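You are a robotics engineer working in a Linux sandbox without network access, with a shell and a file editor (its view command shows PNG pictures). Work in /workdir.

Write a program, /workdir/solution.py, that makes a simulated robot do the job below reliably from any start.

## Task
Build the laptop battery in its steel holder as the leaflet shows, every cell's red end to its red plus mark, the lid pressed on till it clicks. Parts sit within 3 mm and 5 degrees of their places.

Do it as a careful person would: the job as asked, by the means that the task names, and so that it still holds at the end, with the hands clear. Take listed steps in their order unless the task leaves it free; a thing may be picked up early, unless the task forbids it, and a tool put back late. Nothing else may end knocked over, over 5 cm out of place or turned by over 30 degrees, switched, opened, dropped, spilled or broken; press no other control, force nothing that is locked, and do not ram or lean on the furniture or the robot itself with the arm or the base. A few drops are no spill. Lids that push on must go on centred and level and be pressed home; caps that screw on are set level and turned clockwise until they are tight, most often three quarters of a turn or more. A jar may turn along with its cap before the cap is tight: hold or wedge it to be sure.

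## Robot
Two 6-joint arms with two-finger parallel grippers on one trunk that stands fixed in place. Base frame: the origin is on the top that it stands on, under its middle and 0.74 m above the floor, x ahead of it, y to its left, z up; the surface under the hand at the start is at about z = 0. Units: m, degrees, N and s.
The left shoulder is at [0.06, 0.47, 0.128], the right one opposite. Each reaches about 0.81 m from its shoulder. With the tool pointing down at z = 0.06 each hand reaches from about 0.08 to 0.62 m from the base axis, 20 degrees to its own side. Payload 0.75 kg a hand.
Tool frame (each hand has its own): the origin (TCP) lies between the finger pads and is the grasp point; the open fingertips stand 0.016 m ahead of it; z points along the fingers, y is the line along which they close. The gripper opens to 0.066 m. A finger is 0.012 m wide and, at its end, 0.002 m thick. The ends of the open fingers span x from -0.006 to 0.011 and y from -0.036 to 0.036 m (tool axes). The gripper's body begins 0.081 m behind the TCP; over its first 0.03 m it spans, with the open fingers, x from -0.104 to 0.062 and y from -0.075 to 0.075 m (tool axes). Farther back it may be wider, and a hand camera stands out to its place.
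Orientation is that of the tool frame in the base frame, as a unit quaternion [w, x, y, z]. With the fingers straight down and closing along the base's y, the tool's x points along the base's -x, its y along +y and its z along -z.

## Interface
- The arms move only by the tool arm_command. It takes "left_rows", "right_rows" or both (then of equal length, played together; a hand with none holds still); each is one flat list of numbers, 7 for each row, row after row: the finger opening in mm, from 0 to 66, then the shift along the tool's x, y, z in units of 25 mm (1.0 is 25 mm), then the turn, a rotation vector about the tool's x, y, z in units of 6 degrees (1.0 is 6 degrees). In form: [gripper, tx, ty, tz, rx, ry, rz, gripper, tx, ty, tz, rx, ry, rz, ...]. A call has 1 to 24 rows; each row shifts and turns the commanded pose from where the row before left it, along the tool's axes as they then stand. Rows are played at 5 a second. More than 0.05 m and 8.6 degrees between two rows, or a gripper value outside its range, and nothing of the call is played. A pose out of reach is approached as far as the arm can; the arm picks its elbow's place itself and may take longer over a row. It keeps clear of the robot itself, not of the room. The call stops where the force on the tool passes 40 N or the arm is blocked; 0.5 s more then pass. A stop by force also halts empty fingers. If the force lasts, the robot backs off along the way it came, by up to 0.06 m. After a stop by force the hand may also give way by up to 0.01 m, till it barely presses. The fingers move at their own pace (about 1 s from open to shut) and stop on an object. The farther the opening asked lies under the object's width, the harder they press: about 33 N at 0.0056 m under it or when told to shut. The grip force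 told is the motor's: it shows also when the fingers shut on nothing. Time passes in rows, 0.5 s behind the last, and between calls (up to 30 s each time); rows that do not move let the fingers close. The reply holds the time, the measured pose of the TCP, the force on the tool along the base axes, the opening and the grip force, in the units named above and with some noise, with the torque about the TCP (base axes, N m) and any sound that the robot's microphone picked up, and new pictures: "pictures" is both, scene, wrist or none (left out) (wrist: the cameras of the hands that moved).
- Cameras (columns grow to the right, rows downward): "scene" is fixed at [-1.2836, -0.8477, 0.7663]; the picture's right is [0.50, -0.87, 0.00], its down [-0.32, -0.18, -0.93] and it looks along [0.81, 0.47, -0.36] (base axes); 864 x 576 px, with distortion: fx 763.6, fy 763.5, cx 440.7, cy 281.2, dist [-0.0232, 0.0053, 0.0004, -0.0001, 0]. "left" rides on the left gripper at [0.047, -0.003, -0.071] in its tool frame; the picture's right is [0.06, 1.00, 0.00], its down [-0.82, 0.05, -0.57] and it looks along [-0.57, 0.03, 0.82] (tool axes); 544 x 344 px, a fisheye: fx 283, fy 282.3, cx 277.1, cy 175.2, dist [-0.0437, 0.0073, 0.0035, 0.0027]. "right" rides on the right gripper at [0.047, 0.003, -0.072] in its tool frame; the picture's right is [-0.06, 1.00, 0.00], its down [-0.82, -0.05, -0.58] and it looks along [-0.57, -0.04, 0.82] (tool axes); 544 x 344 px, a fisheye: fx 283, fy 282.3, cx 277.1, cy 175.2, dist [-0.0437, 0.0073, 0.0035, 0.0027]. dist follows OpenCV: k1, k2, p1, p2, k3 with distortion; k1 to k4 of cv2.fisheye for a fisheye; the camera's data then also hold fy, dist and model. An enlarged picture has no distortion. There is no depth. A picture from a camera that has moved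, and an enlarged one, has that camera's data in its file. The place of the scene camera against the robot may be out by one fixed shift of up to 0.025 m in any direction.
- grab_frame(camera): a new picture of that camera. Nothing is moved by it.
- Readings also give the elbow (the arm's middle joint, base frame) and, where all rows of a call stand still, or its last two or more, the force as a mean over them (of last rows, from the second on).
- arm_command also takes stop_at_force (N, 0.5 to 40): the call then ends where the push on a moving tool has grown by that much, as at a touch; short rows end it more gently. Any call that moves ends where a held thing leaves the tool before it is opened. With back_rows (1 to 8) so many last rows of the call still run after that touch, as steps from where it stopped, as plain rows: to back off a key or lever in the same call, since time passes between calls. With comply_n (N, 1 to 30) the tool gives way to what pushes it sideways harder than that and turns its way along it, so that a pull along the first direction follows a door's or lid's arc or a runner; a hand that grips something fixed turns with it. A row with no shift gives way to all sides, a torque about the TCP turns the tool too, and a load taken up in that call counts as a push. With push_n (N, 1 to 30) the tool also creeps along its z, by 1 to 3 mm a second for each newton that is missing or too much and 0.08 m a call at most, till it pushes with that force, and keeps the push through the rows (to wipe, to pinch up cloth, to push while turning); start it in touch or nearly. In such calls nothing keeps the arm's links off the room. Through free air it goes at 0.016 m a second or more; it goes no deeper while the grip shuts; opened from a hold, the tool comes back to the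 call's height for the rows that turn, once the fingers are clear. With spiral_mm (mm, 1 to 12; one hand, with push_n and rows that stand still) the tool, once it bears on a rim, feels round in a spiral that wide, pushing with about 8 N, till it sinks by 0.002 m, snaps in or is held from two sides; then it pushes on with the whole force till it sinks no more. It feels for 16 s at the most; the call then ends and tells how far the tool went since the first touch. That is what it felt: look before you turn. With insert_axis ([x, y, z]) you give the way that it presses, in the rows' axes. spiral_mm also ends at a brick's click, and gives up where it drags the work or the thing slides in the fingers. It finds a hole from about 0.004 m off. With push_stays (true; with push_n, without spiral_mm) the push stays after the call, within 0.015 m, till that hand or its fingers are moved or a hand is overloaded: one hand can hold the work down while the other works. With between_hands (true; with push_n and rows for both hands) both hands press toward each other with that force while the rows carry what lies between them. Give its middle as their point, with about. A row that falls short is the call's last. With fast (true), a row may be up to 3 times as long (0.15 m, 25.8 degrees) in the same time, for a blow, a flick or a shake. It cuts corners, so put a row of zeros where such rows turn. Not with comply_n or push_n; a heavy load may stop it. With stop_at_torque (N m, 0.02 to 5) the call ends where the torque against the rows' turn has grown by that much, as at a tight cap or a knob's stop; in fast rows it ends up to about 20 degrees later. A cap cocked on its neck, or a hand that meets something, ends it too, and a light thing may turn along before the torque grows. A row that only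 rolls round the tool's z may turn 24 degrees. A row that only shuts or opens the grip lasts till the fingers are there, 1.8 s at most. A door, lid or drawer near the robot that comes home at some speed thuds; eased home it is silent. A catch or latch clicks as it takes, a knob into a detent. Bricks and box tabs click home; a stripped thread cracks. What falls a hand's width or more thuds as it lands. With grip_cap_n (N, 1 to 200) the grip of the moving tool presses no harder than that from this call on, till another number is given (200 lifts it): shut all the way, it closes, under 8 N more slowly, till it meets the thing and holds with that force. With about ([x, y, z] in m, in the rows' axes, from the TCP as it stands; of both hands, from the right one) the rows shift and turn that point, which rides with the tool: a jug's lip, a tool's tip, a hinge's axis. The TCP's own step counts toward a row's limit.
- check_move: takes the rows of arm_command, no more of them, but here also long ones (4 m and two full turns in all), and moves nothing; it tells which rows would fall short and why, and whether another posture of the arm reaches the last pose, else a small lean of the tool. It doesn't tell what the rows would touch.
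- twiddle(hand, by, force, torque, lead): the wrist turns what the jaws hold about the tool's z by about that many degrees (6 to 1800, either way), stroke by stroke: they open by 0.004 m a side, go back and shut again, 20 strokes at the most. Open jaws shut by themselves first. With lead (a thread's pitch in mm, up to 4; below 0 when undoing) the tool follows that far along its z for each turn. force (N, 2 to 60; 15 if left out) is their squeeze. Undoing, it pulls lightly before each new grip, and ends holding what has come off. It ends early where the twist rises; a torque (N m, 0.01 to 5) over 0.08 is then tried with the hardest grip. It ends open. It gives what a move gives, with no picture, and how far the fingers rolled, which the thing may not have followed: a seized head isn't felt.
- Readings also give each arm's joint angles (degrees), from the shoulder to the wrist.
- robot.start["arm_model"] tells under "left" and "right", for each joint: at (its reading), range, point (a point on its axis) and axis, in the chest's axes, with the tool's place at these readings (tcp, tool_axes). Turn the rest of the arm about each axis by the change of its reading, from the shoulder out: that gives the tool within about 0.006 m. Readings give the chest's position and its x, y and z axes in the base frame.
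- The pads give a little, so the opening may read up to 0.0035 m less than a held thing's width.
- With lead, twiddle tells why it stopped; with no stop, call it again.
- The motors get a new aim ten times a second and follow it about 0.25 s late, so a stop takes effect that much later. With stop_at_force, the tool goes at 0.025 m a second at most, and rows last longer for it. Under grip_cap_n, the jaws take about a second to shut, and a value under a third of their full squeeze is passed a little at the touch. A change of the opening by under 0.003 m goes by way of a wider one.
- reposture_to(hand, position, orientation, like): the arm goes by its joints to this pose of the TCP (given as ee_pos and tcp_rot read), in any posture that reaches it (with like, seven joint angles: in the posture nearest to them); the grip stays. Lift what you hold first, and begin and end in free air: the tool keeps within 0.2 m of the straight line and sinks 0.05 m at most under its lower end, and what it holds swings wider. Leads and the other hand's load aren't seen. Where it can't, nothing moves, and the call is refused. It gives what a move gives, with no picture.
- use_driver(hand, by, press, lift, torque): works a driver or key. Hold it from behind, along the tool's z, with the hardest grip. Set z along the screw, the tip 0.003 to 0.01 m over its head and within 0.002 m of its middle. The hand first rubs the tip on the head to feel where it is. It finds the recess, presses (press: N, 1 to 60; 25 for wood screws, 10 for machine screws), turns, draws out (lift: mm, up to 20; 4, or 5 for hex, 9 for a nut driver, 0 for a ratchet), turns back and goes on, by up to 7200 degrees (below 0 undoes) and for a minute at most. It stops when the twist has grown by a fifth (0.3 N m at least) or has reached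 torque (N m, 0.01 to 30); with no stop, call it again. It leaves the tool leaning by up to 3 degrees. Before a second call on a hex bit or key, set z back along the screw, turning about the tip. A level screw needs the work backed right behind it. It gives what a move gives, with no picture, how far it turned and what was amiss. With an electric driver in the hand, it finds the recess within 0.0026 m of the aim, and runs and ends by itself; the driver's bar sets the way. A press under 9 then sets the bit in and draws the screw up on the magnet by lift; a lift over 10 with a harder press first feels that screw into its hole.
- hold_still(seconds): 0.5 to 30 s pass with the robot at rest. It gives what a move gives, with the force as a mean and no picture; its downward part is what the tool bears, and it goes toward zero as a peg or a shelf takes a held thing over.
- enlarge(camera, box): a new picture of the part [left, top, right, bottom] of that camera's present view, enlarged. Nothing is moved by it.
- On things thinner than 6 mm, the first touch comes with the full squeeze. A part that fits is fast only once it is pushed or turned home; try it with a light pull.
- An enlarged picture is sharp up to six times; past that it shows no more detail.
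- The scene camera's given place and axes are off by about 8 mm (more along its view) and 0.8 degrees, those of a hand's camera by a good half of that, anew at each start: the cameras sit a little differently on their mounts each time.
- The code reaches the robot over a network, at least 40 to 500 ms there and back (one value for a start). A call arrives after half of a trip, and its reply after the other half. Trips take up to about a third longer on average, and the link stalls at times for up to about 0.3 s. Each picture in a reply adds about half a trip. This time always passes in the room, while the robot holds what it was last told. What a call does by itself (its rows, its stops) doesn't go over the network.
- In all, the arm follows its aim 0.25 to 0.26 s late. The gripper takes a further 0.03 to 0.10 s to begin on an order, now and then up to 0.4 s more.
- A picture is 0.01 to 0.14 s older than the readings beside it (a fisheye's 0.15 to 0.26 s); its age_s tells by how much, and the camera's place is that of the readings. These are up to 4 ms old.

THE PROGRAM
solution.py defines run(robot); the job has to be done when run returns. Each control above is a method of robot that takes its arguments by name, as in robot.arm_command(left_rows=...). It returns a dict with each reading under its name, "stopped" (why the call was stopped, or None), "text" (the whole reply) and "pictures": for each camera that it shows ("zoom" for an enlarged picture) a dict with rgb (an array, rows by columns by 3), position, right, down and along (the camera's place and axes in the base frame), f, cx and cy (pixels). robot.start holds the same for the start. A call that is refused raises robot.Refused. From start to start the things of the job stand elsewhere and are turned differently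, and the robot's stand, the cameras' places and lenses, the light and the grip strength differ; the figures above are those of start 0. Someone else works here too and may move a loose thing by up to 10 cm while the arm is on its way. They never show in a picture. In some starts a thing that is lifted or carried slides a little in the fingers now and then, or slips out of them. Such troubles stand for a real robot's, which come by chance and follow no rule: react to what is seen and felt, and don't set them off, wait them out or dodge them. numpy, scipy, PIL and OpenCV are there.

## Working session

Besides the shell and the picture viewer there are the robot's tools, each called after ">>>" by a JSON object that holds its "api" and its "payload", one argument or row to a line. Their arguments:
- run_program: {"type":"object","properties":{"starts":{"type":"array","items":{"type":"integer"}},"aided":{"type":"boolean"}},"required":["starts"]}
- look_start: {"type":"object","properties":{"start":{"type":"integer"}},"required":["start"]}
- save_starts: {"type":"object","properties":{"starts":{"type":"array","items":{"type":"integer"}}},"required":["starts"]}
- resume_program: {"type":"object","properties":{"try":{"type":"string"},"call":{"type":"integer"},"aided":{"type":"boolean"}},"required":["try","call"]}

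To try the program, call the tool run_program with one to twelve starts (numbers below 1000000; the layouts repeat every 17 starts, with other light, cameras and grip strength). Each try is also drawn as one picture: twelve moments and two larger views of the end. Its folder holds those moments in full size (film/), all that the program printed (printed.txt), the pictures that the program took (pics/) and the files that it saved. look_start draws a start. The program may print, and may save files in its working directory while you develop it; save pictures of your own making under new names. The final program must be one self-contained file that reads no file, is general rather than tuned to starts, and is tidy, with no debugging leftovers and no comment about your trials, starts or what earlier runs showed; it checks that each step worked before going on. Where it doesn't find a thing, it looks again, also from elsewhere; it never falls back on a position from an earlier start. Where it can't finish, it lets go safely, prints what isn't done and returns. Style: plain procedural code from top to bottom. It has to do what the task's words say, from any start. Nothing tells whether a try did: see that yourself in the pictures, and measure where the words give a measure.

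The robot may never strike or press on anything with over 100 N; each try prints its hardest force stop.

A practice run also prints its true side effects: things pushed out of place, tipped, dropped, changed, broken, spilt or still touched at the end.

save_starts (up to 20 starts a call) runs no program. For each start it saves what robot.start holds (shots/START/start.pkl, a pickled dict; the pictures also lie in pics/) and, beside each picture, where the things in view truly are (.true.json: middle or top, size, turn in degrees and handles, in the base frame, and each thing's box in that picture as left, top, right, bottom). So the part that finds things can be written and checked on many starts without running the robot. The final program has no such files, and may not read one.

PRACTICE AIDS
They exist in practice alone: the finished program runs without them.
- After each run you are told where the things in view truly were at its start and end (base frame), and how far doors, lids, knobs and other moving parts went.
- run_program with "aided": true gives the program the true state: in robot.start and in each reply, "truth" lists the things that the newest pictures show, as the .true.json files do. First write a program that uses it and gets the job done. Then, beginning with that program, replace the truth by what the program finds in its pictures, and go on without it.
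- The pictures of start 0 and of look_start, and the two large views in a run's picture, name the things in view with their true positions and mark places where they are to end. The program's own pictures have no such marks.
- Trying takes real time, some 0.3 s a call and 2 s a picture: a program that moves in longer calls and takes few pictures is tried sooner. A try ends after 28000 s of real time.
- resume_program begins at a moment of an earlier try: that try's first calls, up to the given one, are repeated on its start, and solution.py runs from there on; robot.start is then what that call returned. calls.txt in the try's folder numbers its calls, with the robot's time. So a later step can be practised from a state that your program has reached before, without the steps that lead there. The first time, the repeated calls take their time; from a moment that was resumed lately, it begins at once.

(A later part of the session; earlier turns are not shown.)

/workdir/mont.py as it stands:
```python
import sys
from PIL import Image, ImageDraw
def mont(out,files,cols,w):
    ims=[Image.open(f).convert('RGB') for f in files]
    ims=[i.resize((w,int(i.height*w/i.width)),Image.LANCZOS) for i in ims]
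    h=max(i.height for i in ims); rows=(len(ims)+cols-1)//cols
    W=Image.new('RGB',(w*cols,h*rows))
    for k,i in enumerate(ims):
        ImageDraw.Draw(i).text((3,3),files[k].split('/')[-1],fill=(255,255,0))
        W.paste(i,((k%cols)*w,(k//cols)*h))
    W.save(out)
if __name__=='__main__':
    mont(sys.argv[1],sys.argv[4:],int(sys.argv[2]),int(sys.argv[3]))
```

>>> {"api": "run_program", "payload": {
  "starts": [3]
}}

```text
start 3: the program ran to its end; ended at 61 s after 82 calls; force stops 0; side effects: none; picture: runs/005_start3/film.png
truly, at the start (base frame, m): steel battery holder middle [0.142, 0.008, 0.009], turned -76.0 degrees; lower battery shell middle [-0.023, -0.226, 0.006], turned -91.0 degrees; contact plate middle [0.217, -0.163, 0.014], turned -91.0 degrees; contact plate middle [0.217, -0.203, 0.014], turned -91.0 degrees; protection board middle [0.218, -0.291, 0.013], turned -91.0 degrees; lithium cell middle [0.085, 0.324, 0.014], turned -7.0 degrees; lithium cell middle [0.079, 0.274, 0.014], turned 173.0 degrees; lithium cell middle [0.074, 0.224, 0.014], turned -7.0 degrees; lithium cell middle [0.185, 0.312, 0.014], turned -7.0 degrees; lithium cell middle [0.179, 0.262, 0.014], turned -7.0 degrees; lithium cell middle [0.173, 0.213, 0.014], turned 173.0 degrees; battery lid middle [0.106, -0.284, 0.007], turned -96.0 degrees; slotted parts rack middle [0.216, -0.251, 0.007], turned -91.0 degrees; cell rack middle [0.129, 0.268, 0.004], turned -97.0 degrees; leaflet middle [0.387, -0.05, 0.133], turned -85.0 degrees
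truly, at the end (base frame, m): steel battery holder middle [0.142, 0.008, 0.009], turned -76.0 degrees; lower battery shell middle [-0.023, -0.226, 0.006], turned -91.0 degrees; contact plate middle [0.217, -0.163, 0.014], turned -91.0 degrees; contact plate middle [0.217, -0.203, 0.014], turned -91.0 degrees; protection board middle [0.218, -0.291, 0.013], turned -91.0 degrees; lithium cell middle [0.085, 0.324, 0.014], turned -7.0 degrees; lithium cell middle [0.079, 0.274, 0.014], turned 173.0 degrees; lithium cell middle [0.074, 0.224, 0.014], turned -7.0 degrees; lithium cell middle [0.185, 0.312, 0.014], turned -7.0 degrees; lithium cell middle [0.179, 0.262, 0.014], turned -7.0 degrees; lithium cell middle [0.173, 0.213, 0.014], turned 173.0 degrees; battery lid middle [0.106, -0.284, 0.007], turned -96.0 degrees; leaflet middle [0.387, -0.05, 0.133], turned -85.0 degrees; slotted parts rack middle [0.216, -0.251, 0.007], turned -91.0 degrees; cell rack middle [0.129, 0.268, 0.004], turned -97.0 degrees
121.7, -0.8, 56.7, 60.3]
14.9 [ 0.216 -0.29   0.08 ] [2.9 1.2 0.5] [-0.46 -0.57  0.  ] None [0.2, 1.1, -0.3] [49.4, -14.3, 0.0, 135.0, -0.8, 59.4, 49.9]
19.5 [ 0.106 -0.3    0.12 ] [ 3.6  0.6 -1.2] [-0.24 -0.89 -0.81] None [0.1, 0.8, 1.1] [74.9, -31.6, 0.0, 140.3, -1.0, 71.3, -14.0]
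22.8 [-0.023 -0.26   0.12 ] [ 5.5 -4.7 -5.9] [-1.22 -1.54  0.  ] None [0.2, -1.4, 0.6] [111.6, -20.9, 0.0, 133.7, -1.1, 69.0, 21.9]
25.6 [-0.023 -0.28   0.055] [5.8 1.8 0.9] [-0.16 -1.13 -0.16] None [-0.1, 0.7, 0.8] [112.8, -17.5, 0.0, 143.6, -1.1, 54.6, 23.6]
28.2 [-0.023 -0.226  0.055] [ 5.2 -6.1 -4.4] [-1.05 -1.38 -0.16] None [0.4, -1.6, 0.9] [108.9, -7.9, 0.0, 135.6, -1.2, 53.8, 19.7]
32.9 [-0.023 -0.226  0.08 ] [ 5.9 -5.6 -9.4] [-1.49 -1.72 -0.57] None [0.1, -0.8, -0.6] [108.9, -10.1, 0.0, 133.1, -1.4, 59.0, -69.9]
35.6 [-0.023 -0.26   0.055] [ 5.9  2.1 -5.5] [-0.8  -1.38 -0.11] None [-0.5, 1.6, -1.0] [110.9, -12.4, 0.0, 140.4, -1.3, 53.3, -68.1]
40.2 [ 0.14 -0.26  0.12] [ 0.1 -4.3 -4.8] [-0.97 -0.81  0.73] None [-1.0, -2.8, -0.8] [69.8, -21.5, 0.0, 133.8, -1.2, 68.4, -20.5]
42.2 [ 0.16 -0.07  0.06] [ 4.  -7.2 -5.3] [-1.39 -0.66 -0.93] None [-0.9, -1.9, -0.1] [75.7, 17.4, 0.0, 100.9, -1.1, 62.9, -26.9]
45.2 [0.14 0.   0.06] [ 5.4 -6.9 -6. ] [-1.53 -0.84 -0.19] None [0.4, -1.9, 0.0] [80.0, 28.7, 0.0, 82.6, -1.2, 70.1, -23.5]
46.1 [0.14 0.   0.06] [ 5.5 -6.1 -6.1] [-1.21 -0.8  -0.1 ] None [0.6, -1.8, 0.3] [80.0, 28.7, 0.0, 82.6, -1.2, 69.9, -23.5]
0.066 0.0
48.8 [0.14 0.   0.06] [ 4.8 -5.7 -5.9] [-1.14 -0.71 -0.19] None [-0.8, -2.6, -0.2] [80.0, 28.7, 0.0, 82.5, -1.0, 69.8, -23.5]
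49.6 [0.14 0.   0.06] [ 4.8 -5.6 -5.8] [-1.14 -0.71 -0.19] None [-0.1, -2.4, -0.5] [80.0, 28.7, 0.0, 82.5, -1.0, 69.9, -23.5]
0.04 0.1
52.1 [0.14 0.   0.06] [ 4.9 -6.  -5.5] [-1.46 -0.75 -0.19] None [0.1, -2.1, 0.0] [80.0, 28.8, 0.0, 82.3, -1.1, 70.2, -23.5]
52.9 [0.14 0.   0.06] [ 4.9 -5.8 -5.5] [-1.46 -0.75 -0.19] None [-0.3, -2.5, 0.3] [80.0, 28.8, 0.0, 82.3, -1.1, 70.2, -23.5]
0.02 0.1
55.4 [0.14 0.   0.06] [ 4.5 -5.1 -5.5] [-1.39 -0.66 -0.19] None [-0.3, -1.6, -0.6] [80.1, 28.8, 0.0, 82.2, -0.9, 70.2, -23.5]
56.3 [0.14 0.   0.06] [ 4.5 -5.  -5.5] [-1.39 -0.66 -0.19] None [0.1, -2.2, 0.3] [80.1, 28.9, 0.0, 82.2, -0.9, 70.2, -23.5]
0.006 0.1
58.8 [0.14 0.   0.06] [ 5.6 -3.6 -5.5] [-1.03 -0.94 -0.1 ] None [0.0, -0.1, -0.1] [80.1, 28.9, 0.0, 82.2, -1.2, 69.8, -23.4]
59.6 [0.14 0.   0.06] [ 5.4 -3.4 -5.6] [-1.03 -0.94 -0.1 ] None [0.3, 0.5, -0.2] [80.1, 28.9, 0.0, 82.2, -1.2, 69.8, -23.4]
0.0 25.4
```

```bash
cd /workdir; cut -c1-420 runs/005_start3/printed.txt; ls runs/005_start3/pics/*.png | xargs -n1 basename | tr '\n' ' '
```

```text
2.2 [ 0.25 -0.3   0.2 ] [ 0.5 -1.   1. ] [-0.49 -0.33  0.03] None [1.2, 2.2, 0.9] [42.1, -19.4, 0.0, 115.1, -0.6, 84.3, -2.9]
4.2 [ 0.216 -0.29   0.09 ] [ 3.3 -1.7  3. ] [-0.08 -0.73 -0.65] None [0.0, -0.6, 0.9] [48.7, -16.4, 0.0, 134.2, -0.7, 61.8, -40.3]
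7.2 [ 0.216 -0.19   0.06 ] [ 0.6 -6.5 -2.3] [-0.81 -0.32  0.16] None [-0.9, -1.9, -0.5] [60.6, 1.9, 0.0, 122.3, -0.8, 56.5, -29.1]
11.8 [ 0.216 -0.19   0.06 ] [ 1.6 -3.9 -2.2] [-1.03 -0.34  0.8 ] None [-0.6, 0.1, -0.4] [60.7, 2.3, 0.0, 121.7, -0.8, 56.7, 60.3]
14.9 [ 0.216 -0.29   0.08 ] [2.9 1.2 0.5] [-0.46 -0.57  0.  ] None [0.2, 1.1, -0.3] [49.4, -14.3, 0.0, 135.0, -0.8, 59.4, 49.9]
19.5 [ 0.106 -0.3    0.12 ] [ 3.6  0.6 -1.2] [-0.24 -0.89 -0.81] None [0.1, 0.8, 1.1] [74.9, -31.6, 0.0, 140.3, -1.0, 71.3, -14.0]
22.8 [-0.023 -0.26   0.12 ] [ 5.5 -4.7 -5.9] [-1.22 -1.54  0.  ] None [0.2, -1.4, 0.6] [111.6, -20.9, 0.0, 133.7, -1.1, 69.0, 21.9]
25.6 [-0.023 -0.28   0.055] [5.8 1.8 0.9] [-0.16 -1.13 -0.16] None [-0.1, 0.7, 0.8] [112.8, -17.5, 0.0, 143.6, -1.1, 54.6, 23.6]
28.2 [-0.023 -0.226  0.055] [ 5.2 -6.1 -4.4] [-1.05 -1.38 -0.16] None [0.4, -1.6, 0.9] [108.9, -7.9, 0.0, 135.6, -1.2, 53.8, 19.7]
32.9 [-0.023 -0.226  0.08 ] [ 5.9 -5.6 -9.4] [-1.49 -1.72 -0.57] None [0.1, -0.8, -0.6] [108.9, -10.1, 0.0, 133.1, -1.4, 59.0, -69.9]
35.6 [-0.023 -0.26   0.055] [ 5.9  2.1 -5.5] [-0.8  -1.38 -0.11] None [-0.5, 1.6, -1.0] [110.9, -12.4, 0.0, 140.4, -1.3, 53.3, -68.1]
40.2 [ 0.14 -0.26  0.12] [ 0.1 -4.3 -4.8] [-0.97 -0.81  0.73] None [-1.0, -2.8, -0.8] [69.8, -21.5, 0.0, 133.8, -1.2, 68.4, -20.5]
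42.2 [ 0.16 -0.07  0.06] [ 4.  -7.2 -5.3] [-1.39 -0.66 -0.93] None [-0.9, -1.9, -0.1] [75.7, 17.4, 0.0, 100.9, -1.1, 62.9, -26.9]
45.2 [0.14 0.   0.06] [ 5.4 -6.9 -6. ] [-1.53 -0.84 -0.19] None [0.4, -1.9, 0.0] [80.0, 28.7, 0.0, 82.6, -1.2, 70.1, -23.5]
46.1 [0.14 0.   0.06] [ 5.5 -6.1 -6.1] [-1.21 -0.8  -0.1 ] None [0.6, -1.8, 0.3] [80.0, 28.7, 0.0, 82.6, -1.2, 69.9, -23.5]
0.066 0.0
48.8 [0.14 0.   0.06] [ 4.8 -5.7 -5.9] [-1.14 -0.71 -0.19] None [-0.8, -2.6, -0.2] [80.0, 28.7, 0.0, 82.5, -1.0, 69.8, -23.5]
49.6 [0.14 0.   0.06] [ 4.8 -5.6 -5.8] [-1.14 -0.71 -0.19] None [-0.1, -2.4, -0.5] [80.0, 28.7, 0.0, 82.5, -1.0, 69.9, -23.5]
0.04 0.1
52.1 [0.14 0.   0.06] [ 4.9 -6.  -5.5] [-1.46 -0.75 -0.19] None [0.1, -2.1, 0.0] [80.0, 28.8, 0.0, 82.3, -1.1, 70.2, -23.5]
52.9 [0.14 0.   0.06] [ 4.9 -5.8 -5.5] [-1.46 -0.75 -0.19] None [-0.3, -2.5, 0.3] [80.0, 28.8, 0.0, 82.3, -1.1, 70.2, -23.5]
0.02 0.1
55.4 [0.14 0.   0.06] [ 4.5 -5.1 -5.5] [-1.39 -0.66 -0.19] None [-0.3, -1.6, -0.6] [80.1, 28.8, 0.0, 82.2, -0.9, 70.2, -23.5]
56.3 [0.14 0.   0.06] [ 4.5 -5.  -5.5] [-1.39 -0.66 -0.19] None [0.1, -2.2, 0.3] [80.1, 28.9, 0.0, 82.2, -0.9, 70.2, -23.5]
0.006 0.1
58.8 [0.14 0.   0.06] [ 5.6 -3.6 -5.5] [-1.03 -0.94 -0.1 ] None [0.0, -0.1, -0.1] [80.1, 28.9, 0.0, 82.2, -1.2, 69.8, -23.4]
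59.6 [0.14 0.   0.06] [ 5.4 -3.4 -5.6] [-1.03 -0.94 -0.1 ] None [0.3, 0.5, -0.2] [80.1, 28.9, 0.0, 82.2, -1.2, 69.8, -23.4]
0.0 25.4
000_left.png 000_right.png 000_scene.png 005_right.png 006_zoom.png 007_zoom.png 010_right.png 011_zoom.png 012_zoom.png 016_right.png 017_zoom.png 018_zoom.png 021_right.png 022_zoom.png 023_zoom.png 027_right.png 028_zoom.png 029_zoom.png 032_right.png 033_zoom.png 034_zoom.png 038_right.png 039_zoom.png 040_zoom.png 043_right.png 044_zoom.png 045_zoom.png 049_right.png 050_zoom.png 051_zoom.png 054_right.png 055_zoom.png 056_zoom.png 061_right.png 062_zoom.png 063_zoom.png 068_right.png 069_zoom.png 073_right.png 074_zoom.png 079_right.png 080_zoom.png 085_right.png 086_zoom.png 090_right.png 091_zoom.png 
```

```bash
cd /workdir; f=(runs/005_start3/pics/*.png); python3 mont.py pics/m2.png 3 544 ${f[@]:3:9};  python3 mont.py pics/m3.png 3 544 ${f[@]:21:9}
```

```text
(no output)
```

View /workdir/pics/m2.png

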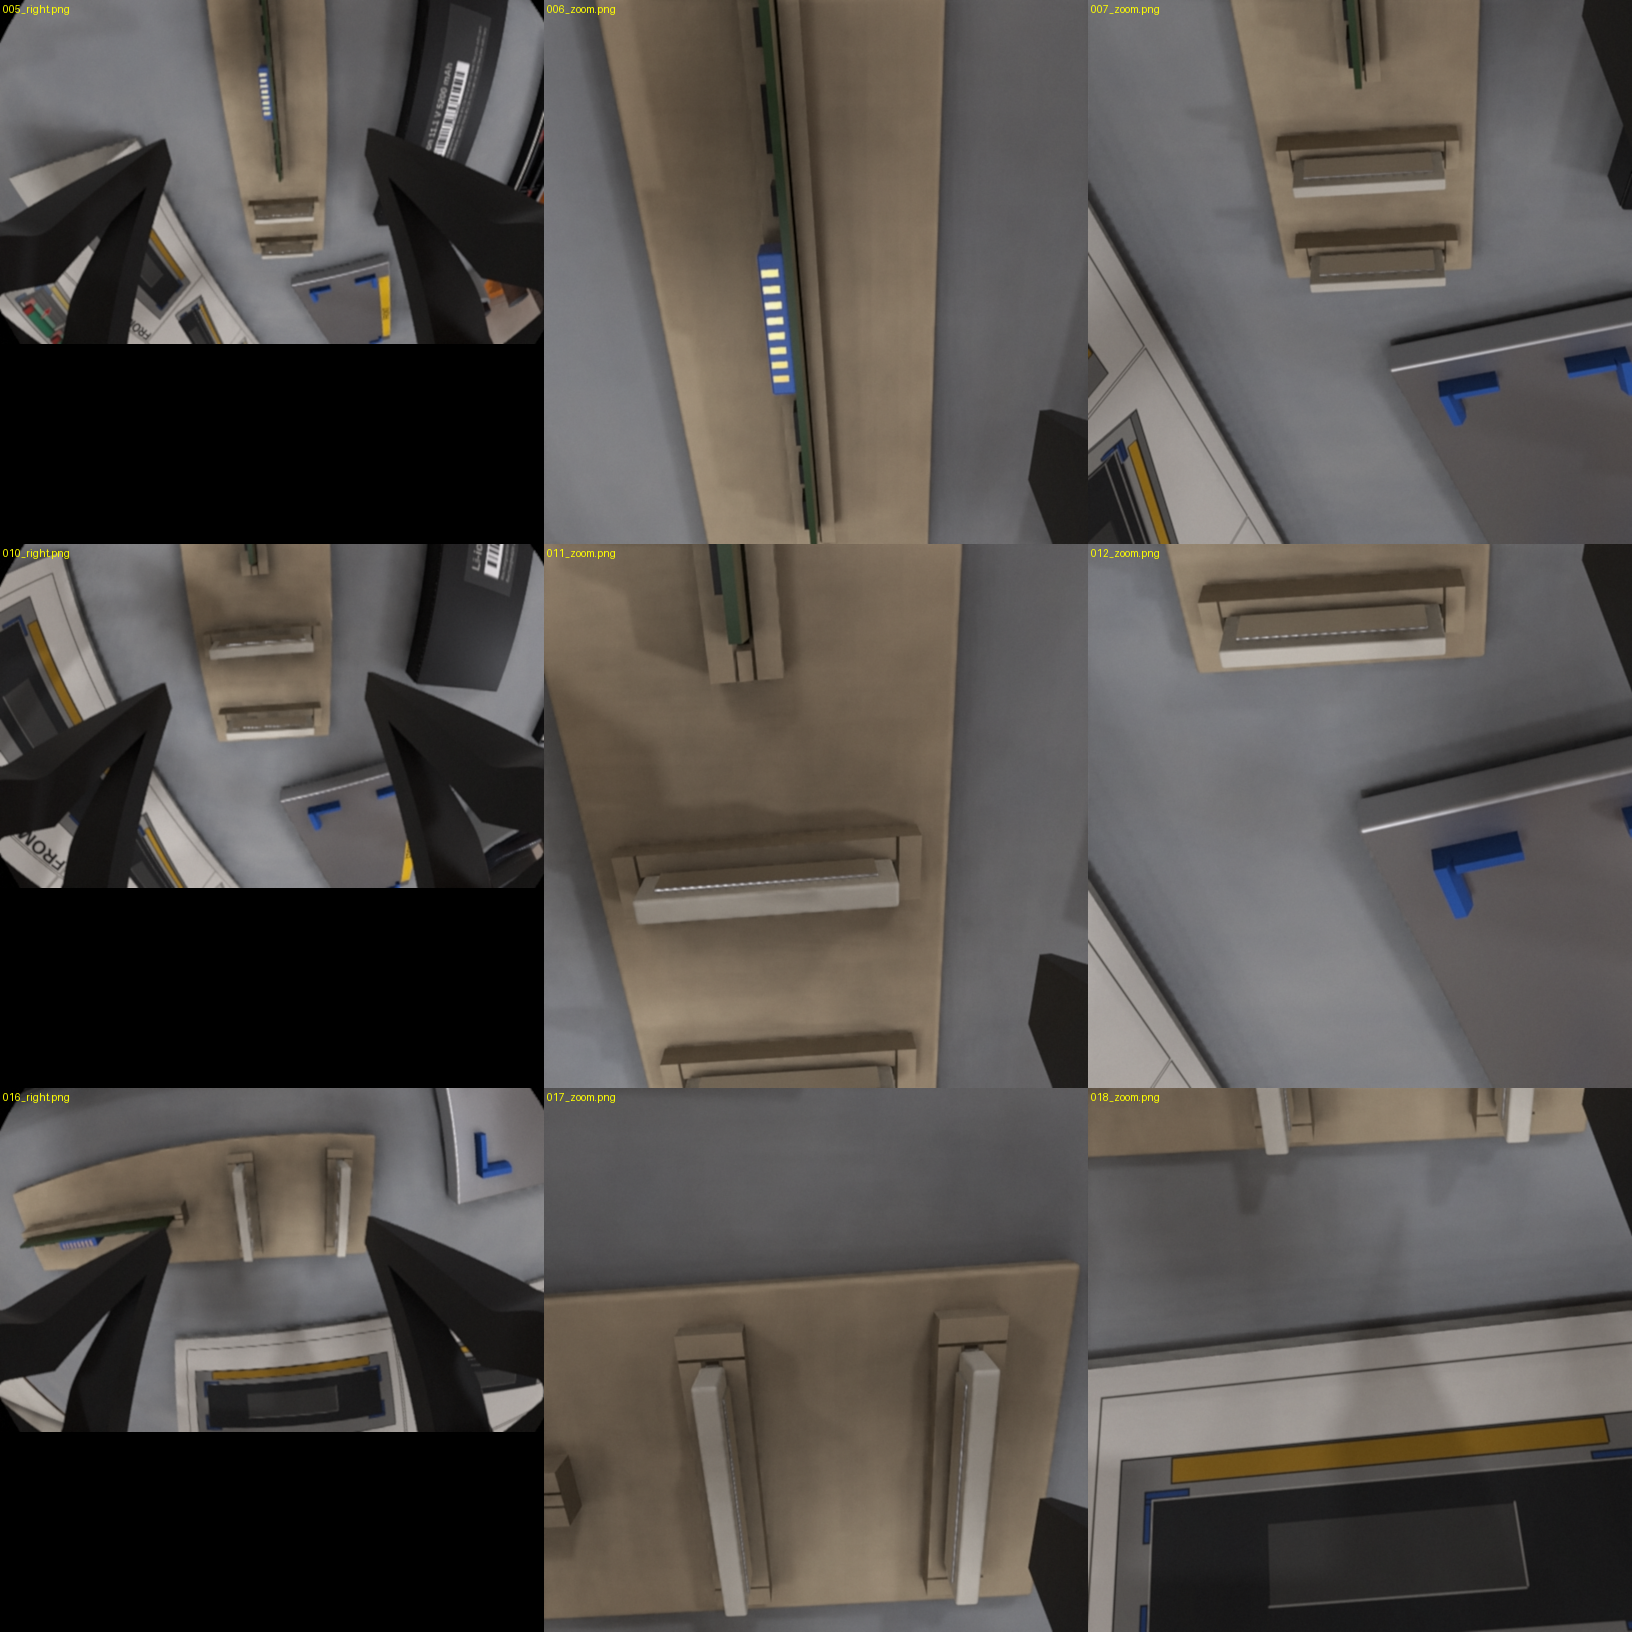

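View /workdir/pics/m3.png

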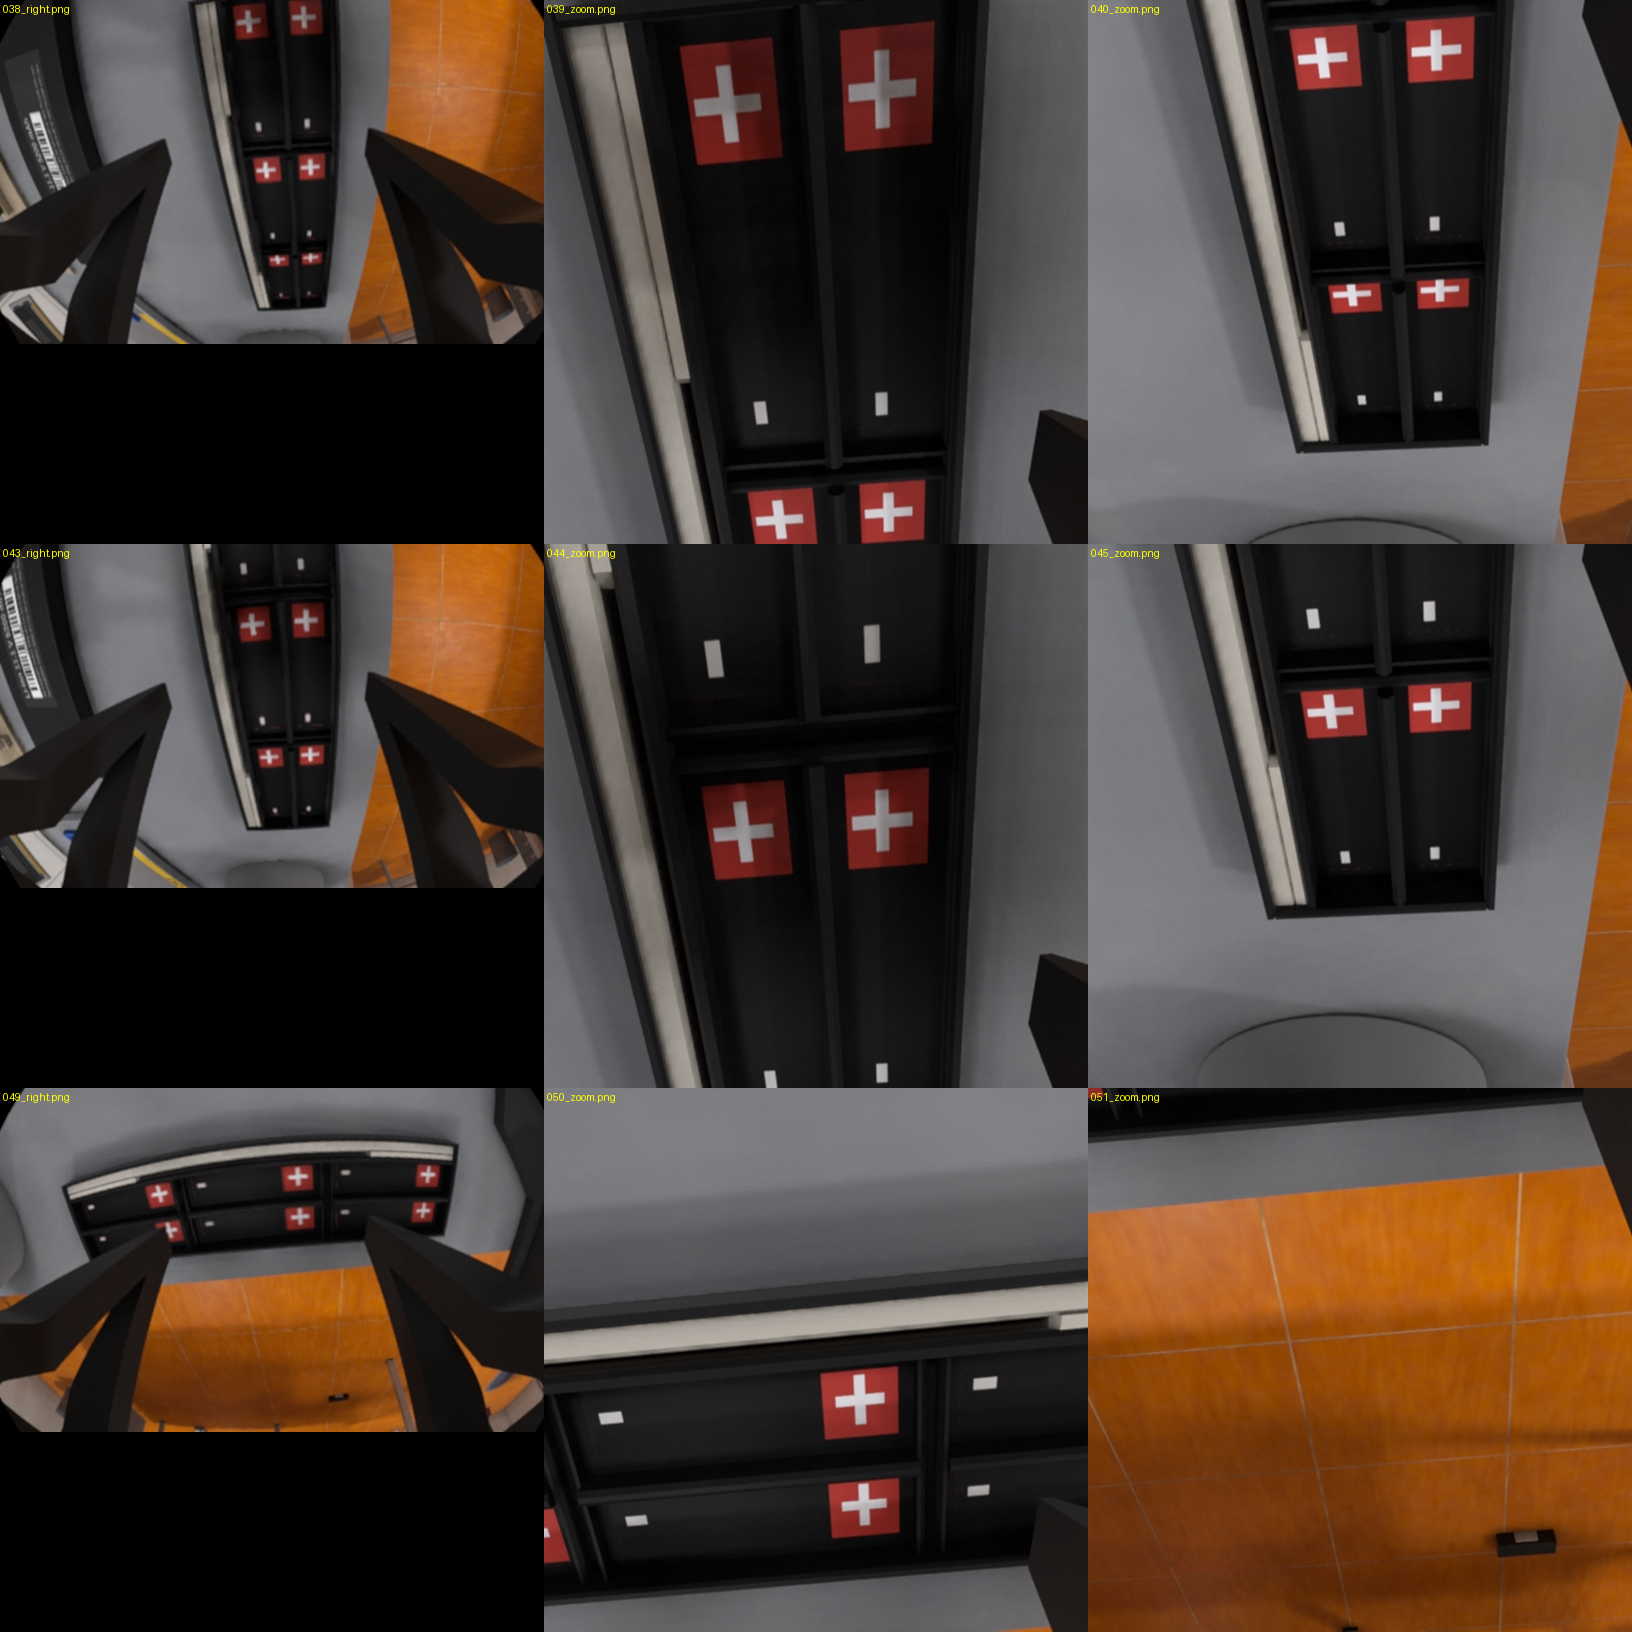

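```bash
cd /workdir; python3 -c "
import cv2,numpy as np
ims=[]
for n in ['039','044','045','050','055']:
    a=cv2.imread(f'runs/005_start3/pics/{n}_zoom.png')/255.
    ims.append((np.clip(a*3.5,0,1)**0.7*255).astype(np.uint8))
a=cv2.imread('runs/002_start3/pics/012_zoom.png')[:544,200:744]/255.
ims.append((np.clip(a*3.5,0,1)**0.7*255).astype(np.uint8))
cv2.imwrite('pics/m2.png',np.vstack([np.hstack(ims[:3]),np.hstack(ims[3:])]))
"; p=runs/005_start3/pics; python3 mont.py pics/m3.png 3 500 $p/062_zoom.png $p/069_zoom.png $p/080_zoom.png $p/086_zoom.png $p/091_zoom.png $p/085_right.png
```

```text
(no output)
```

View /workdir/pics/m2.png

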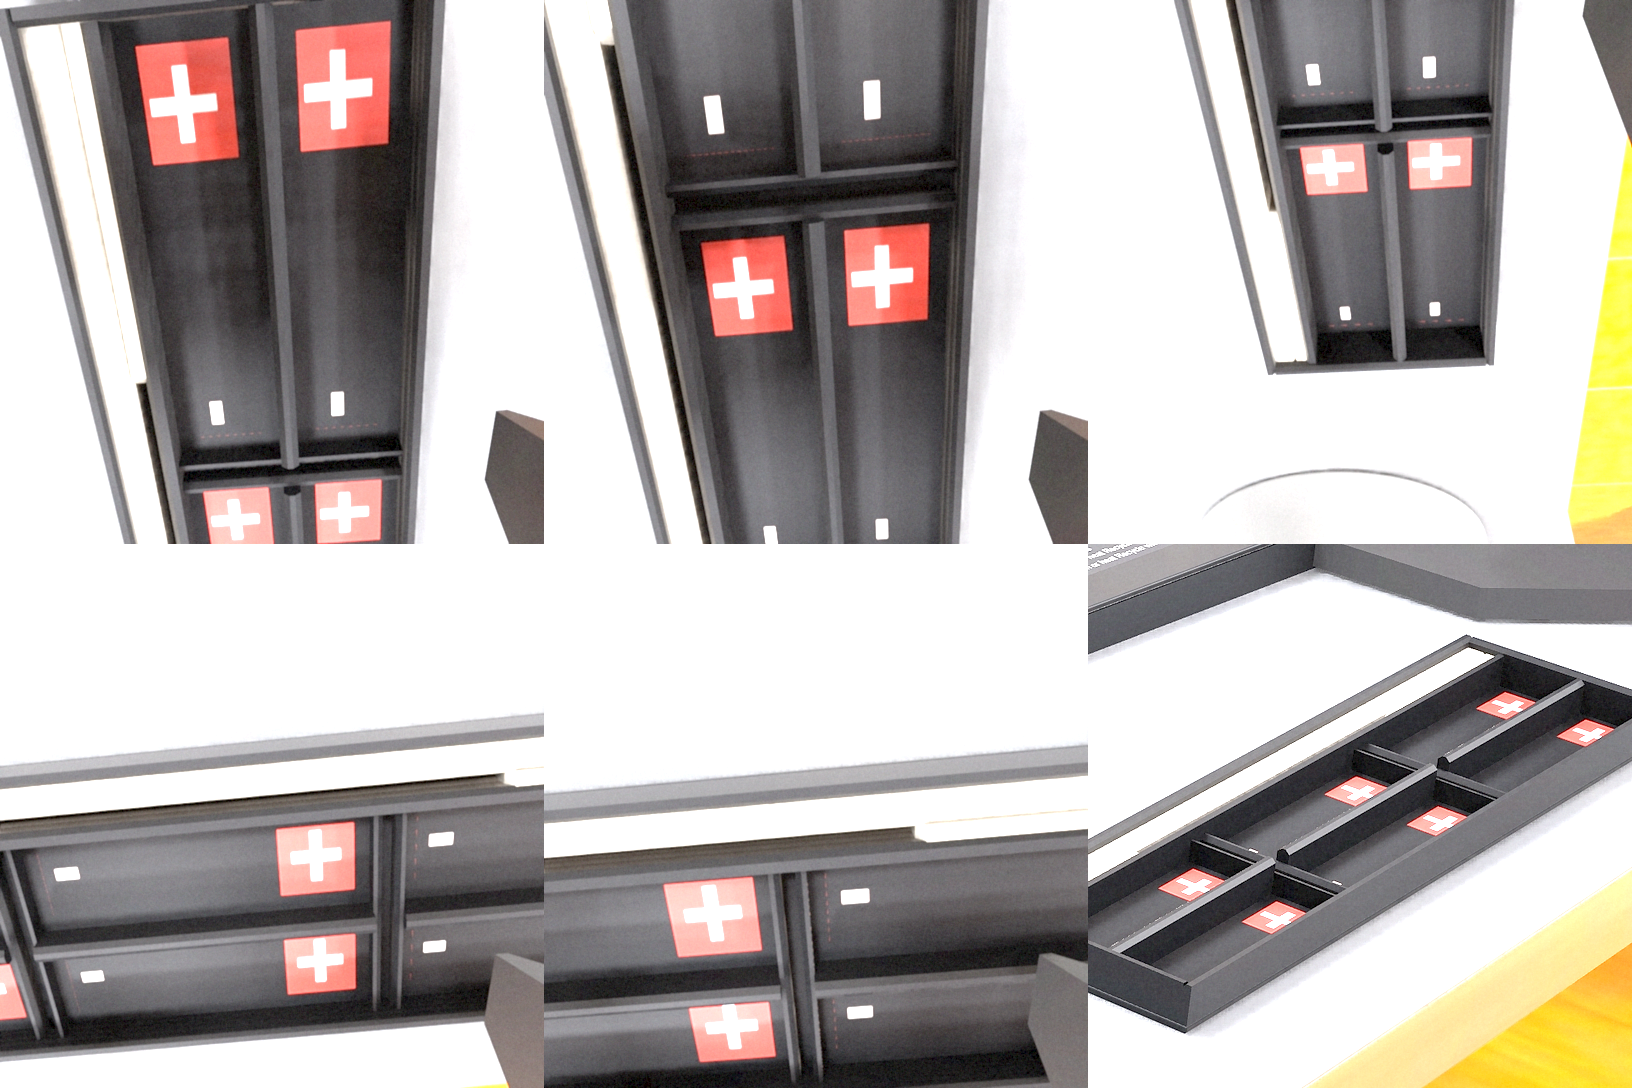

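View /workdir/pics/m3.png

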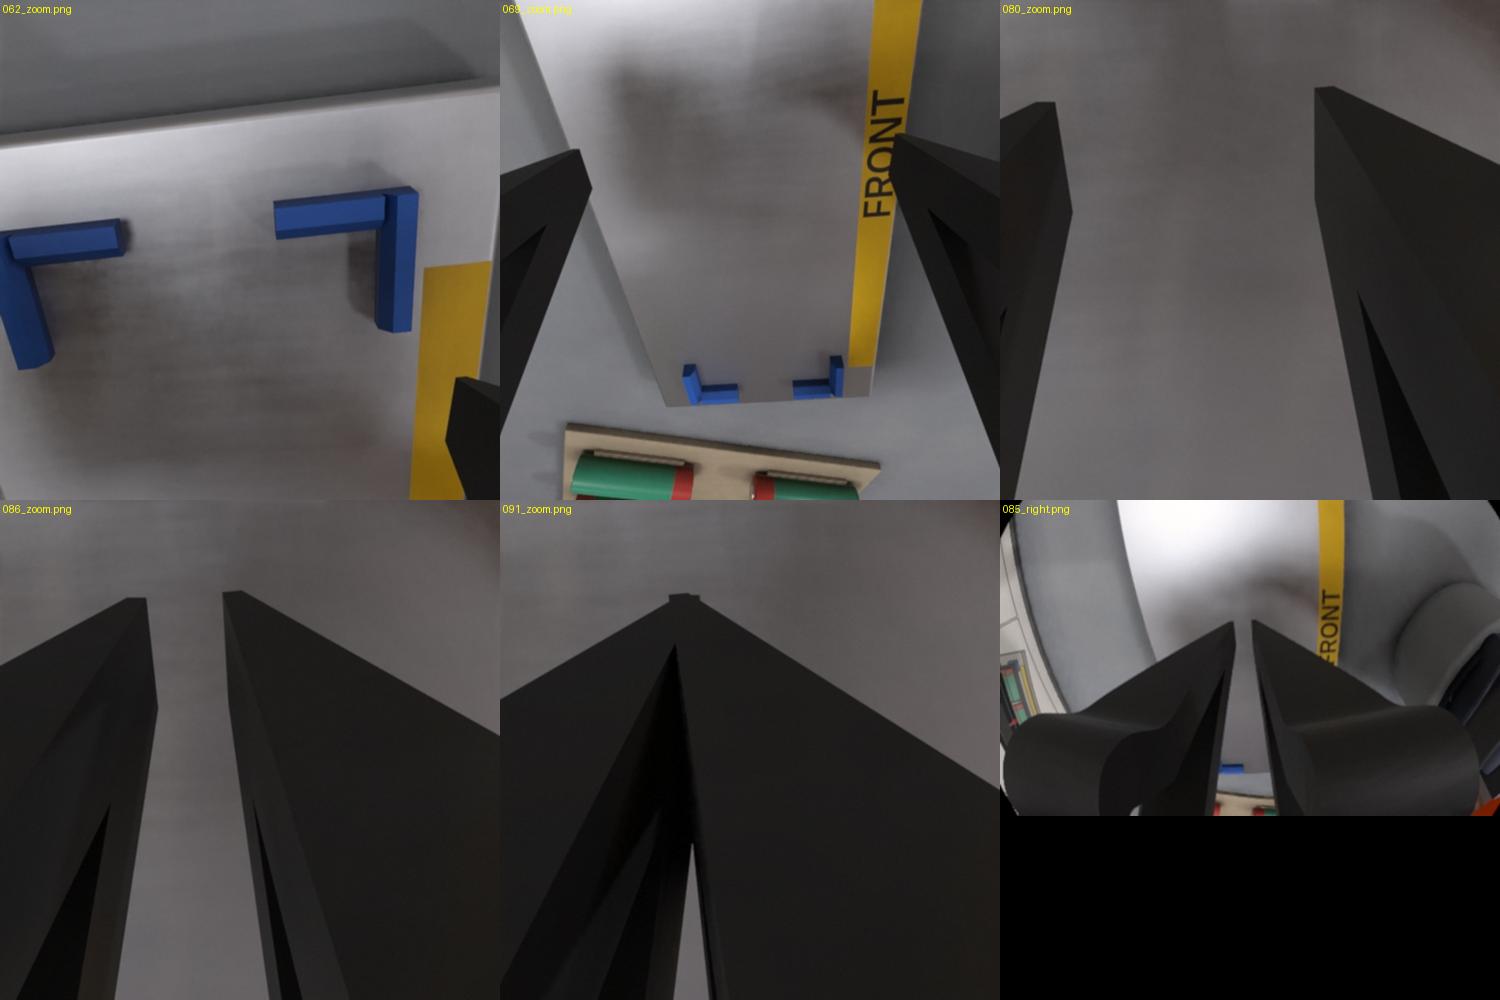

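```bash
cd /workdir; cat > dev/kin.py <<'E'
import numpy as np, pickle, time
from scipy.spatial.transform import Rotation as Rot
SH={'left':np.array([60,470,128.]),'right':np.array([60,-470,128.])}
L1,L2,L3=305.94,300.0,199.8
R0=np.array([[0,0,1],[0,1,0],[-1,0,0.]])
def pose_of(r,h):
    T=np.eye(4); w,x,y,z=r[h+'_tcp_rot']; T[:3,:3]=Rot.from_quat([x,y,z,w]).as_matrix(); T[:3,3]=np.array(r[h+'_ee_pos'])*1000; return T
def down(p,yaw,pitch=0):
    T=np.eye(4); T[:3,:3]=Rot.from_euler('z',yaw,degrees=True).as_matrix()@np.diag([-1.,1,-1])@Rot.from_euler('y',pitch,degrees=True).as_matrix(); T[:3,3]=p; return T
def ik(h,T):
    w=T[:3,3]-L3*T[:3,2]-SH[h]; r=np.hypot(w[0],w[1]); d=np.linalg.norm(w)
    q1=np.arctan2(w[1],w[0]); q3=np.arccos((d*d-L1*L1-L2*L2)/(2*L1*L2))
    q2=-np.arctan2(w[2],r)-np.arctan2(L2*np.sin(q3),L1+L2*np.cos(q3))
    F=Rot.from_euler('ZY',[q1,q2+q3]).as_matrix()
    return np.degrees([q1,q2,q3,*Rot.from_matrix(F.T@T[:3,:3]@R0.T).as_euler('XYX')])
def fk(h,q):
    q=np.radians(q); U=Rot.from_euler('ZY',q[:2]).as_matrix(); F=Rot.from_euler('ZY',[q[0],q[1]+q[2]]).as_matrix()
    T=np.eye(4); T[:3,:3]=F@Rot.from_euler('XYX',q[3:]).as_matrix()@R0; T[:3,3]=SH[h]+L1*U[:,0]+L2*F[:,0]+L3*T[:3,2]; return T
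def rows_between(A,B,g,step=30,turn=8):
    rv=Rot.from_matrix(A[:3,:3].T@B[:3,:3]).as_rotvec()
    n=max(1,int(np.ceil(np.linalg.norm(B[:3,3]-A[:3,3])/step)),int(np.ceil(np.degrees(np.linalg.norm(rv))/turn)))
    out=[];R=A[:3,:3]
    for i in range(n):
        out.append([g,*(R.T@(B[:3,3]-A[:3,3])/n/25),*(np.degrees(rv)/n/6)])
        R=R@Rot.from_rotvec(rv/n).as_matrix()
    return out
np.set_printoptions(precision=2,suppress=True,linewidth=200)
E
cat dev/kin.py - > solution.py <<'E'
def run(robot):
    h='right'; log=[]
    r=robot.start; C=pose_of(r,h)
    def go(B,tag='',g=66,**k):
        nonlocal C,r
        rows=rows_between(C,B,g)
        for i in range(0,len(rows),24):
            r=robot.arm_command(**{h+'_rows':[float(v) for w in rows[i:i+24] for v in w]},**k)
        C=B; log.append((tag,C,r))
    def wait(s):
        log.append(('wait',C,robot.hold_still(seconds=s)))
    go(down([250,-300,200],45))
    go(down([150,-20,80],90))
    for i in range(4): go(C,'same')
    for s in (1,1,3,10,10): wait(s)
    for i in range(4): go(C,'same')
    for j,st in enumerate([.15,.15,.12,.4,.2,.4]):
        for s in [1]*9+[-1]*12+[1]*3:
            q=ik(h,C); q[j]+=s*st; go(fk(h,q),f'j{j}')
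        wait(5)
    for i in range(14):
        B=C.copy(); B[2,3]-=2; go(B,'down')
    pickle.dump(log,open('log.pkl','wb'))
E
```

```text
(no output)
```

>>> {"api": "run_program", "payload": {
  "starts": [3,5]
}}

```text
start 3: the program ran to its end; ended at 206 s after 179 calls; force stops 0; side effects: none; picture: runs/006_start3/film.png
truly, at the start (base frame, m): steel battery holder middle [0.142, 0.008, 0.009], turned -76.0 degrees; lower battery shell middle [-0.023, -0.226, 0.006], turned -91.0 degrees; contact plate middle [0.217, -0.163, 0.014], turned -91.0 degrees; contact plate middle [0.217, -0.203, 0.014], turned -91.0 degrees; protection board middle [0.218, -0.291, 0.013], turned -91.0 degrees; lithium cell middle [0.085, 0.324, 0.014], turned -7.0 degrees; lithium cell middle [0.079, 0.274, 0.014], turned 173.0 degrees; lithium cell middle [0.074, 0.224, 0.014], turned -7.0 degrees; lithium cell middle [0.185, 0.312, 0.014], turned -7.0 degrees; lithium cell middle [0.179, 0.262, 0.014], turned -7.0 degrees; lithium cell middle [0.173, 0.213, 0.014], turned 173.0 degrees; battery lid middle [0.106, -0.284, 0.007], turned -96.0 degrees; slotted parts rack middle [0.216, -0.251, 0.007], turned -91.0 degrees; cell rack middle [0.129, 0.268, 0.004], turned -97.0 degrees; leaflet middle [0.387, -0.05, 0.133], turned -85.0 degrees
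truly, at the end (base frame, m): steel battery holder middle [0.142, 0.008, 0.009], turned -76.0 degrees; lower battery shell middle [-0.023, -0.226, 0.006], turned -91.0 degrees; contact plate middle [0.217, -0.163, 0.014], turned -91.0 degrees; contact plate middle [0.217, -0.203, 0.014], turned -91.0 degrees; protection board middle [0.218, -0.291, 0.013], turned -91.0 degrees; lithium cell middle [0.085, 0.324, 0.014], turned -7.0 degrees; lithium cell middle [0.079, 0.274, 0.014], turned 173.0 degrees; lithium cell middle [0.074, 0.224, 0.014], turned -7.0 degrees; lithium cell middle [0.185, 0.312, 0.014], turned -7.0 degrees; lithium cell middle [0.179, 0.262, 0.014], turned -7.0 degrees; lithium cell middle [0.173, 0.213, 0.014], turned 173.0 degrees; battery lid middle [0.106, -0.284, 0.007], turned -96.0 degrees; leaflet middle [0.387, -0.05, 0.133], turned -85.0 degrees; slotted parts rack middle [0.216, -0.251, 0.007], turned -91.0 degrees; cell rack middle [0.129, 0.268, 0.004], turned -97.0 degrees

start 5: the program ran to its end; ended at 208 s after 179 calls; force stops 0; side effects: none; picture: runs/006_start5/film.png
truly, at the start (base frame, m): steel battery holder middle [0.129, 0.031, 0.009], turned -89.0 degrees; lower battery shell middle [0.002, -0.3, 0.006], turned -89.0 degrees; contact plate middle [0.225, -0.195, 0.014], turned -99.0 degrees; contact plate middle [0.218, -0.235, 0.014], turned -99.0 degrees; protection board middle [0.207, -0.322, 0.013], turned -99.0 degrees; lithium cell middle [0.002, 0.343, 0.014], turned 1.0 degrees; lithium cell middle [0.003, 0.293, 0.014], turned -179.0 degrees; lithium cell middle [0.004, 0.243, 0.014], turned 1.0 degrees; lithium cell middle [0.102, 0.345, 0.014], turned 1.0 degrees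; lithium cell middle [0.103, 0.295, 0.014], turned 1.0 degrees; lithium cell middle [0.104, 0.245, 0.014], turned -179.0 degrees; battery lid middle [0.112, -0.256, 0.007], turned -89.0 degrees; slotted parts rack middle [0.211, -0.282, 0.007], turned -99.0 degrees; cell rack middle [0.053, 0.294, 0.004], turned -89.0 degrees
truly, at the end (base frame, m): steel battery holder middle [0.129, 0.031, 0.009], turned -89.0 degrees; lower battery shell middle [0.002, -0.3, 0.006], turned -89.0 degrees; contact plate middle [0.225, -0.195, 0.014], turned -99.0 degrees; protection board middle [0.207, -0.322, 0.013], turned -99.0 degrees; lithium cell middle [0.002, 0.343, 0.014], turned 1.0 degrees; lithium cell middle [0.003, 0.293, 0.014], turned -179.0 degrees; lithium cell middle [0.004, 0.243, 0.014], turned 1.0 degrees; lithium cell middle [0.102, 0.345, 0.014], turned 1.0 degrees; lithium cell middle [0.103, 0.295, 0.014], turned 1.0 degrees; lithium cell middle [0.104, 0.245, 0.014], turned -179.0 degrees; battery lid middle [0.112, -0.256, 0.007], turned -89.0 degrees; leaflet middle [0.381, -0.01, 0.133], turned -87.0 degrees; slotted parts rack middle [0.211, -0.282, 0.007], turned -99.0 degrees; cell rack middle [0.053, 0.294, 0.004], turned -89.0 degrees
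```

```bash
cd /workdir; ls runs; ls runs/006*; python3 -c "import matplotlib; print(matplotlib.__version__)"; python3 -c "import cv2,scipy,numpy; print(cv2.__version__,scipy.__version__,numpy.__version__)"
```

```text
002_start3
003_start3
004_start3
005_start3
006_start3
006_start5
runs/006_start3:
calls.txt
film
film.png
log.pkl
pics
printed.txt
solution.py

runs/006_start5:
calls.txt
film
film.png
log.pkl
pics
printed.txt
solution.py
4.12.0 1.16.1 2.3.5Traceback (most recent call last):
  File "<string>", line 1, in <module>
    import matplotlib; print(matplotlib.__version__)
    ^^^^^^^^^^^^^^^^^
ModuleNotFoundError: No module named 'matplotlib'
```

```bash
cd /workdir; cat > dev/an1.py <<'E'
from kin import *
import sys
log=pickle.load(open(sys.argv[1],'rb'))
from itertools import groupby
for tag,g in groupby(log,lambda l:l[0]):
    g=list(g)
    if tag[0]=='j':
        j=int(tag[1]); q0=ik('right',g[0][1])[j]
        print(tag,'q  ',np.array([ik('right',pose_of(r,'right'))[j]-q0 for _,C,r in g]))
        print(tag,'err',np.array([(ik('right',C)-ik('right',pose_of(r,'right')))[j] for _,C,r in g]))
    else:
        for _,C,r in g:
            P=pose_of(r,'right'); print(tag,r['time_s'],ik('right',C)-ik('right',P),P[:3,3])
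print(ik('right',P),r['right_joint angles'])
E
python3 dev/an1.py runs/006_start3/log.pkl;  python3 dev/an1.py runs/006_start5/log.pkl | grep err
```

```text
Traceback (most recent call last):
  File "/workdir/dev/an1.py", line 7, in <module>
    if tag[0]=='j':
       ~~~^^^
IndexError: string index out of range
Traceback (most recent call last):
  File "/workdir/dev/an1.py", line 7, in <module>
    if tag[0]=='j':
       ~~~^^^
IndexError: string index out of range
```

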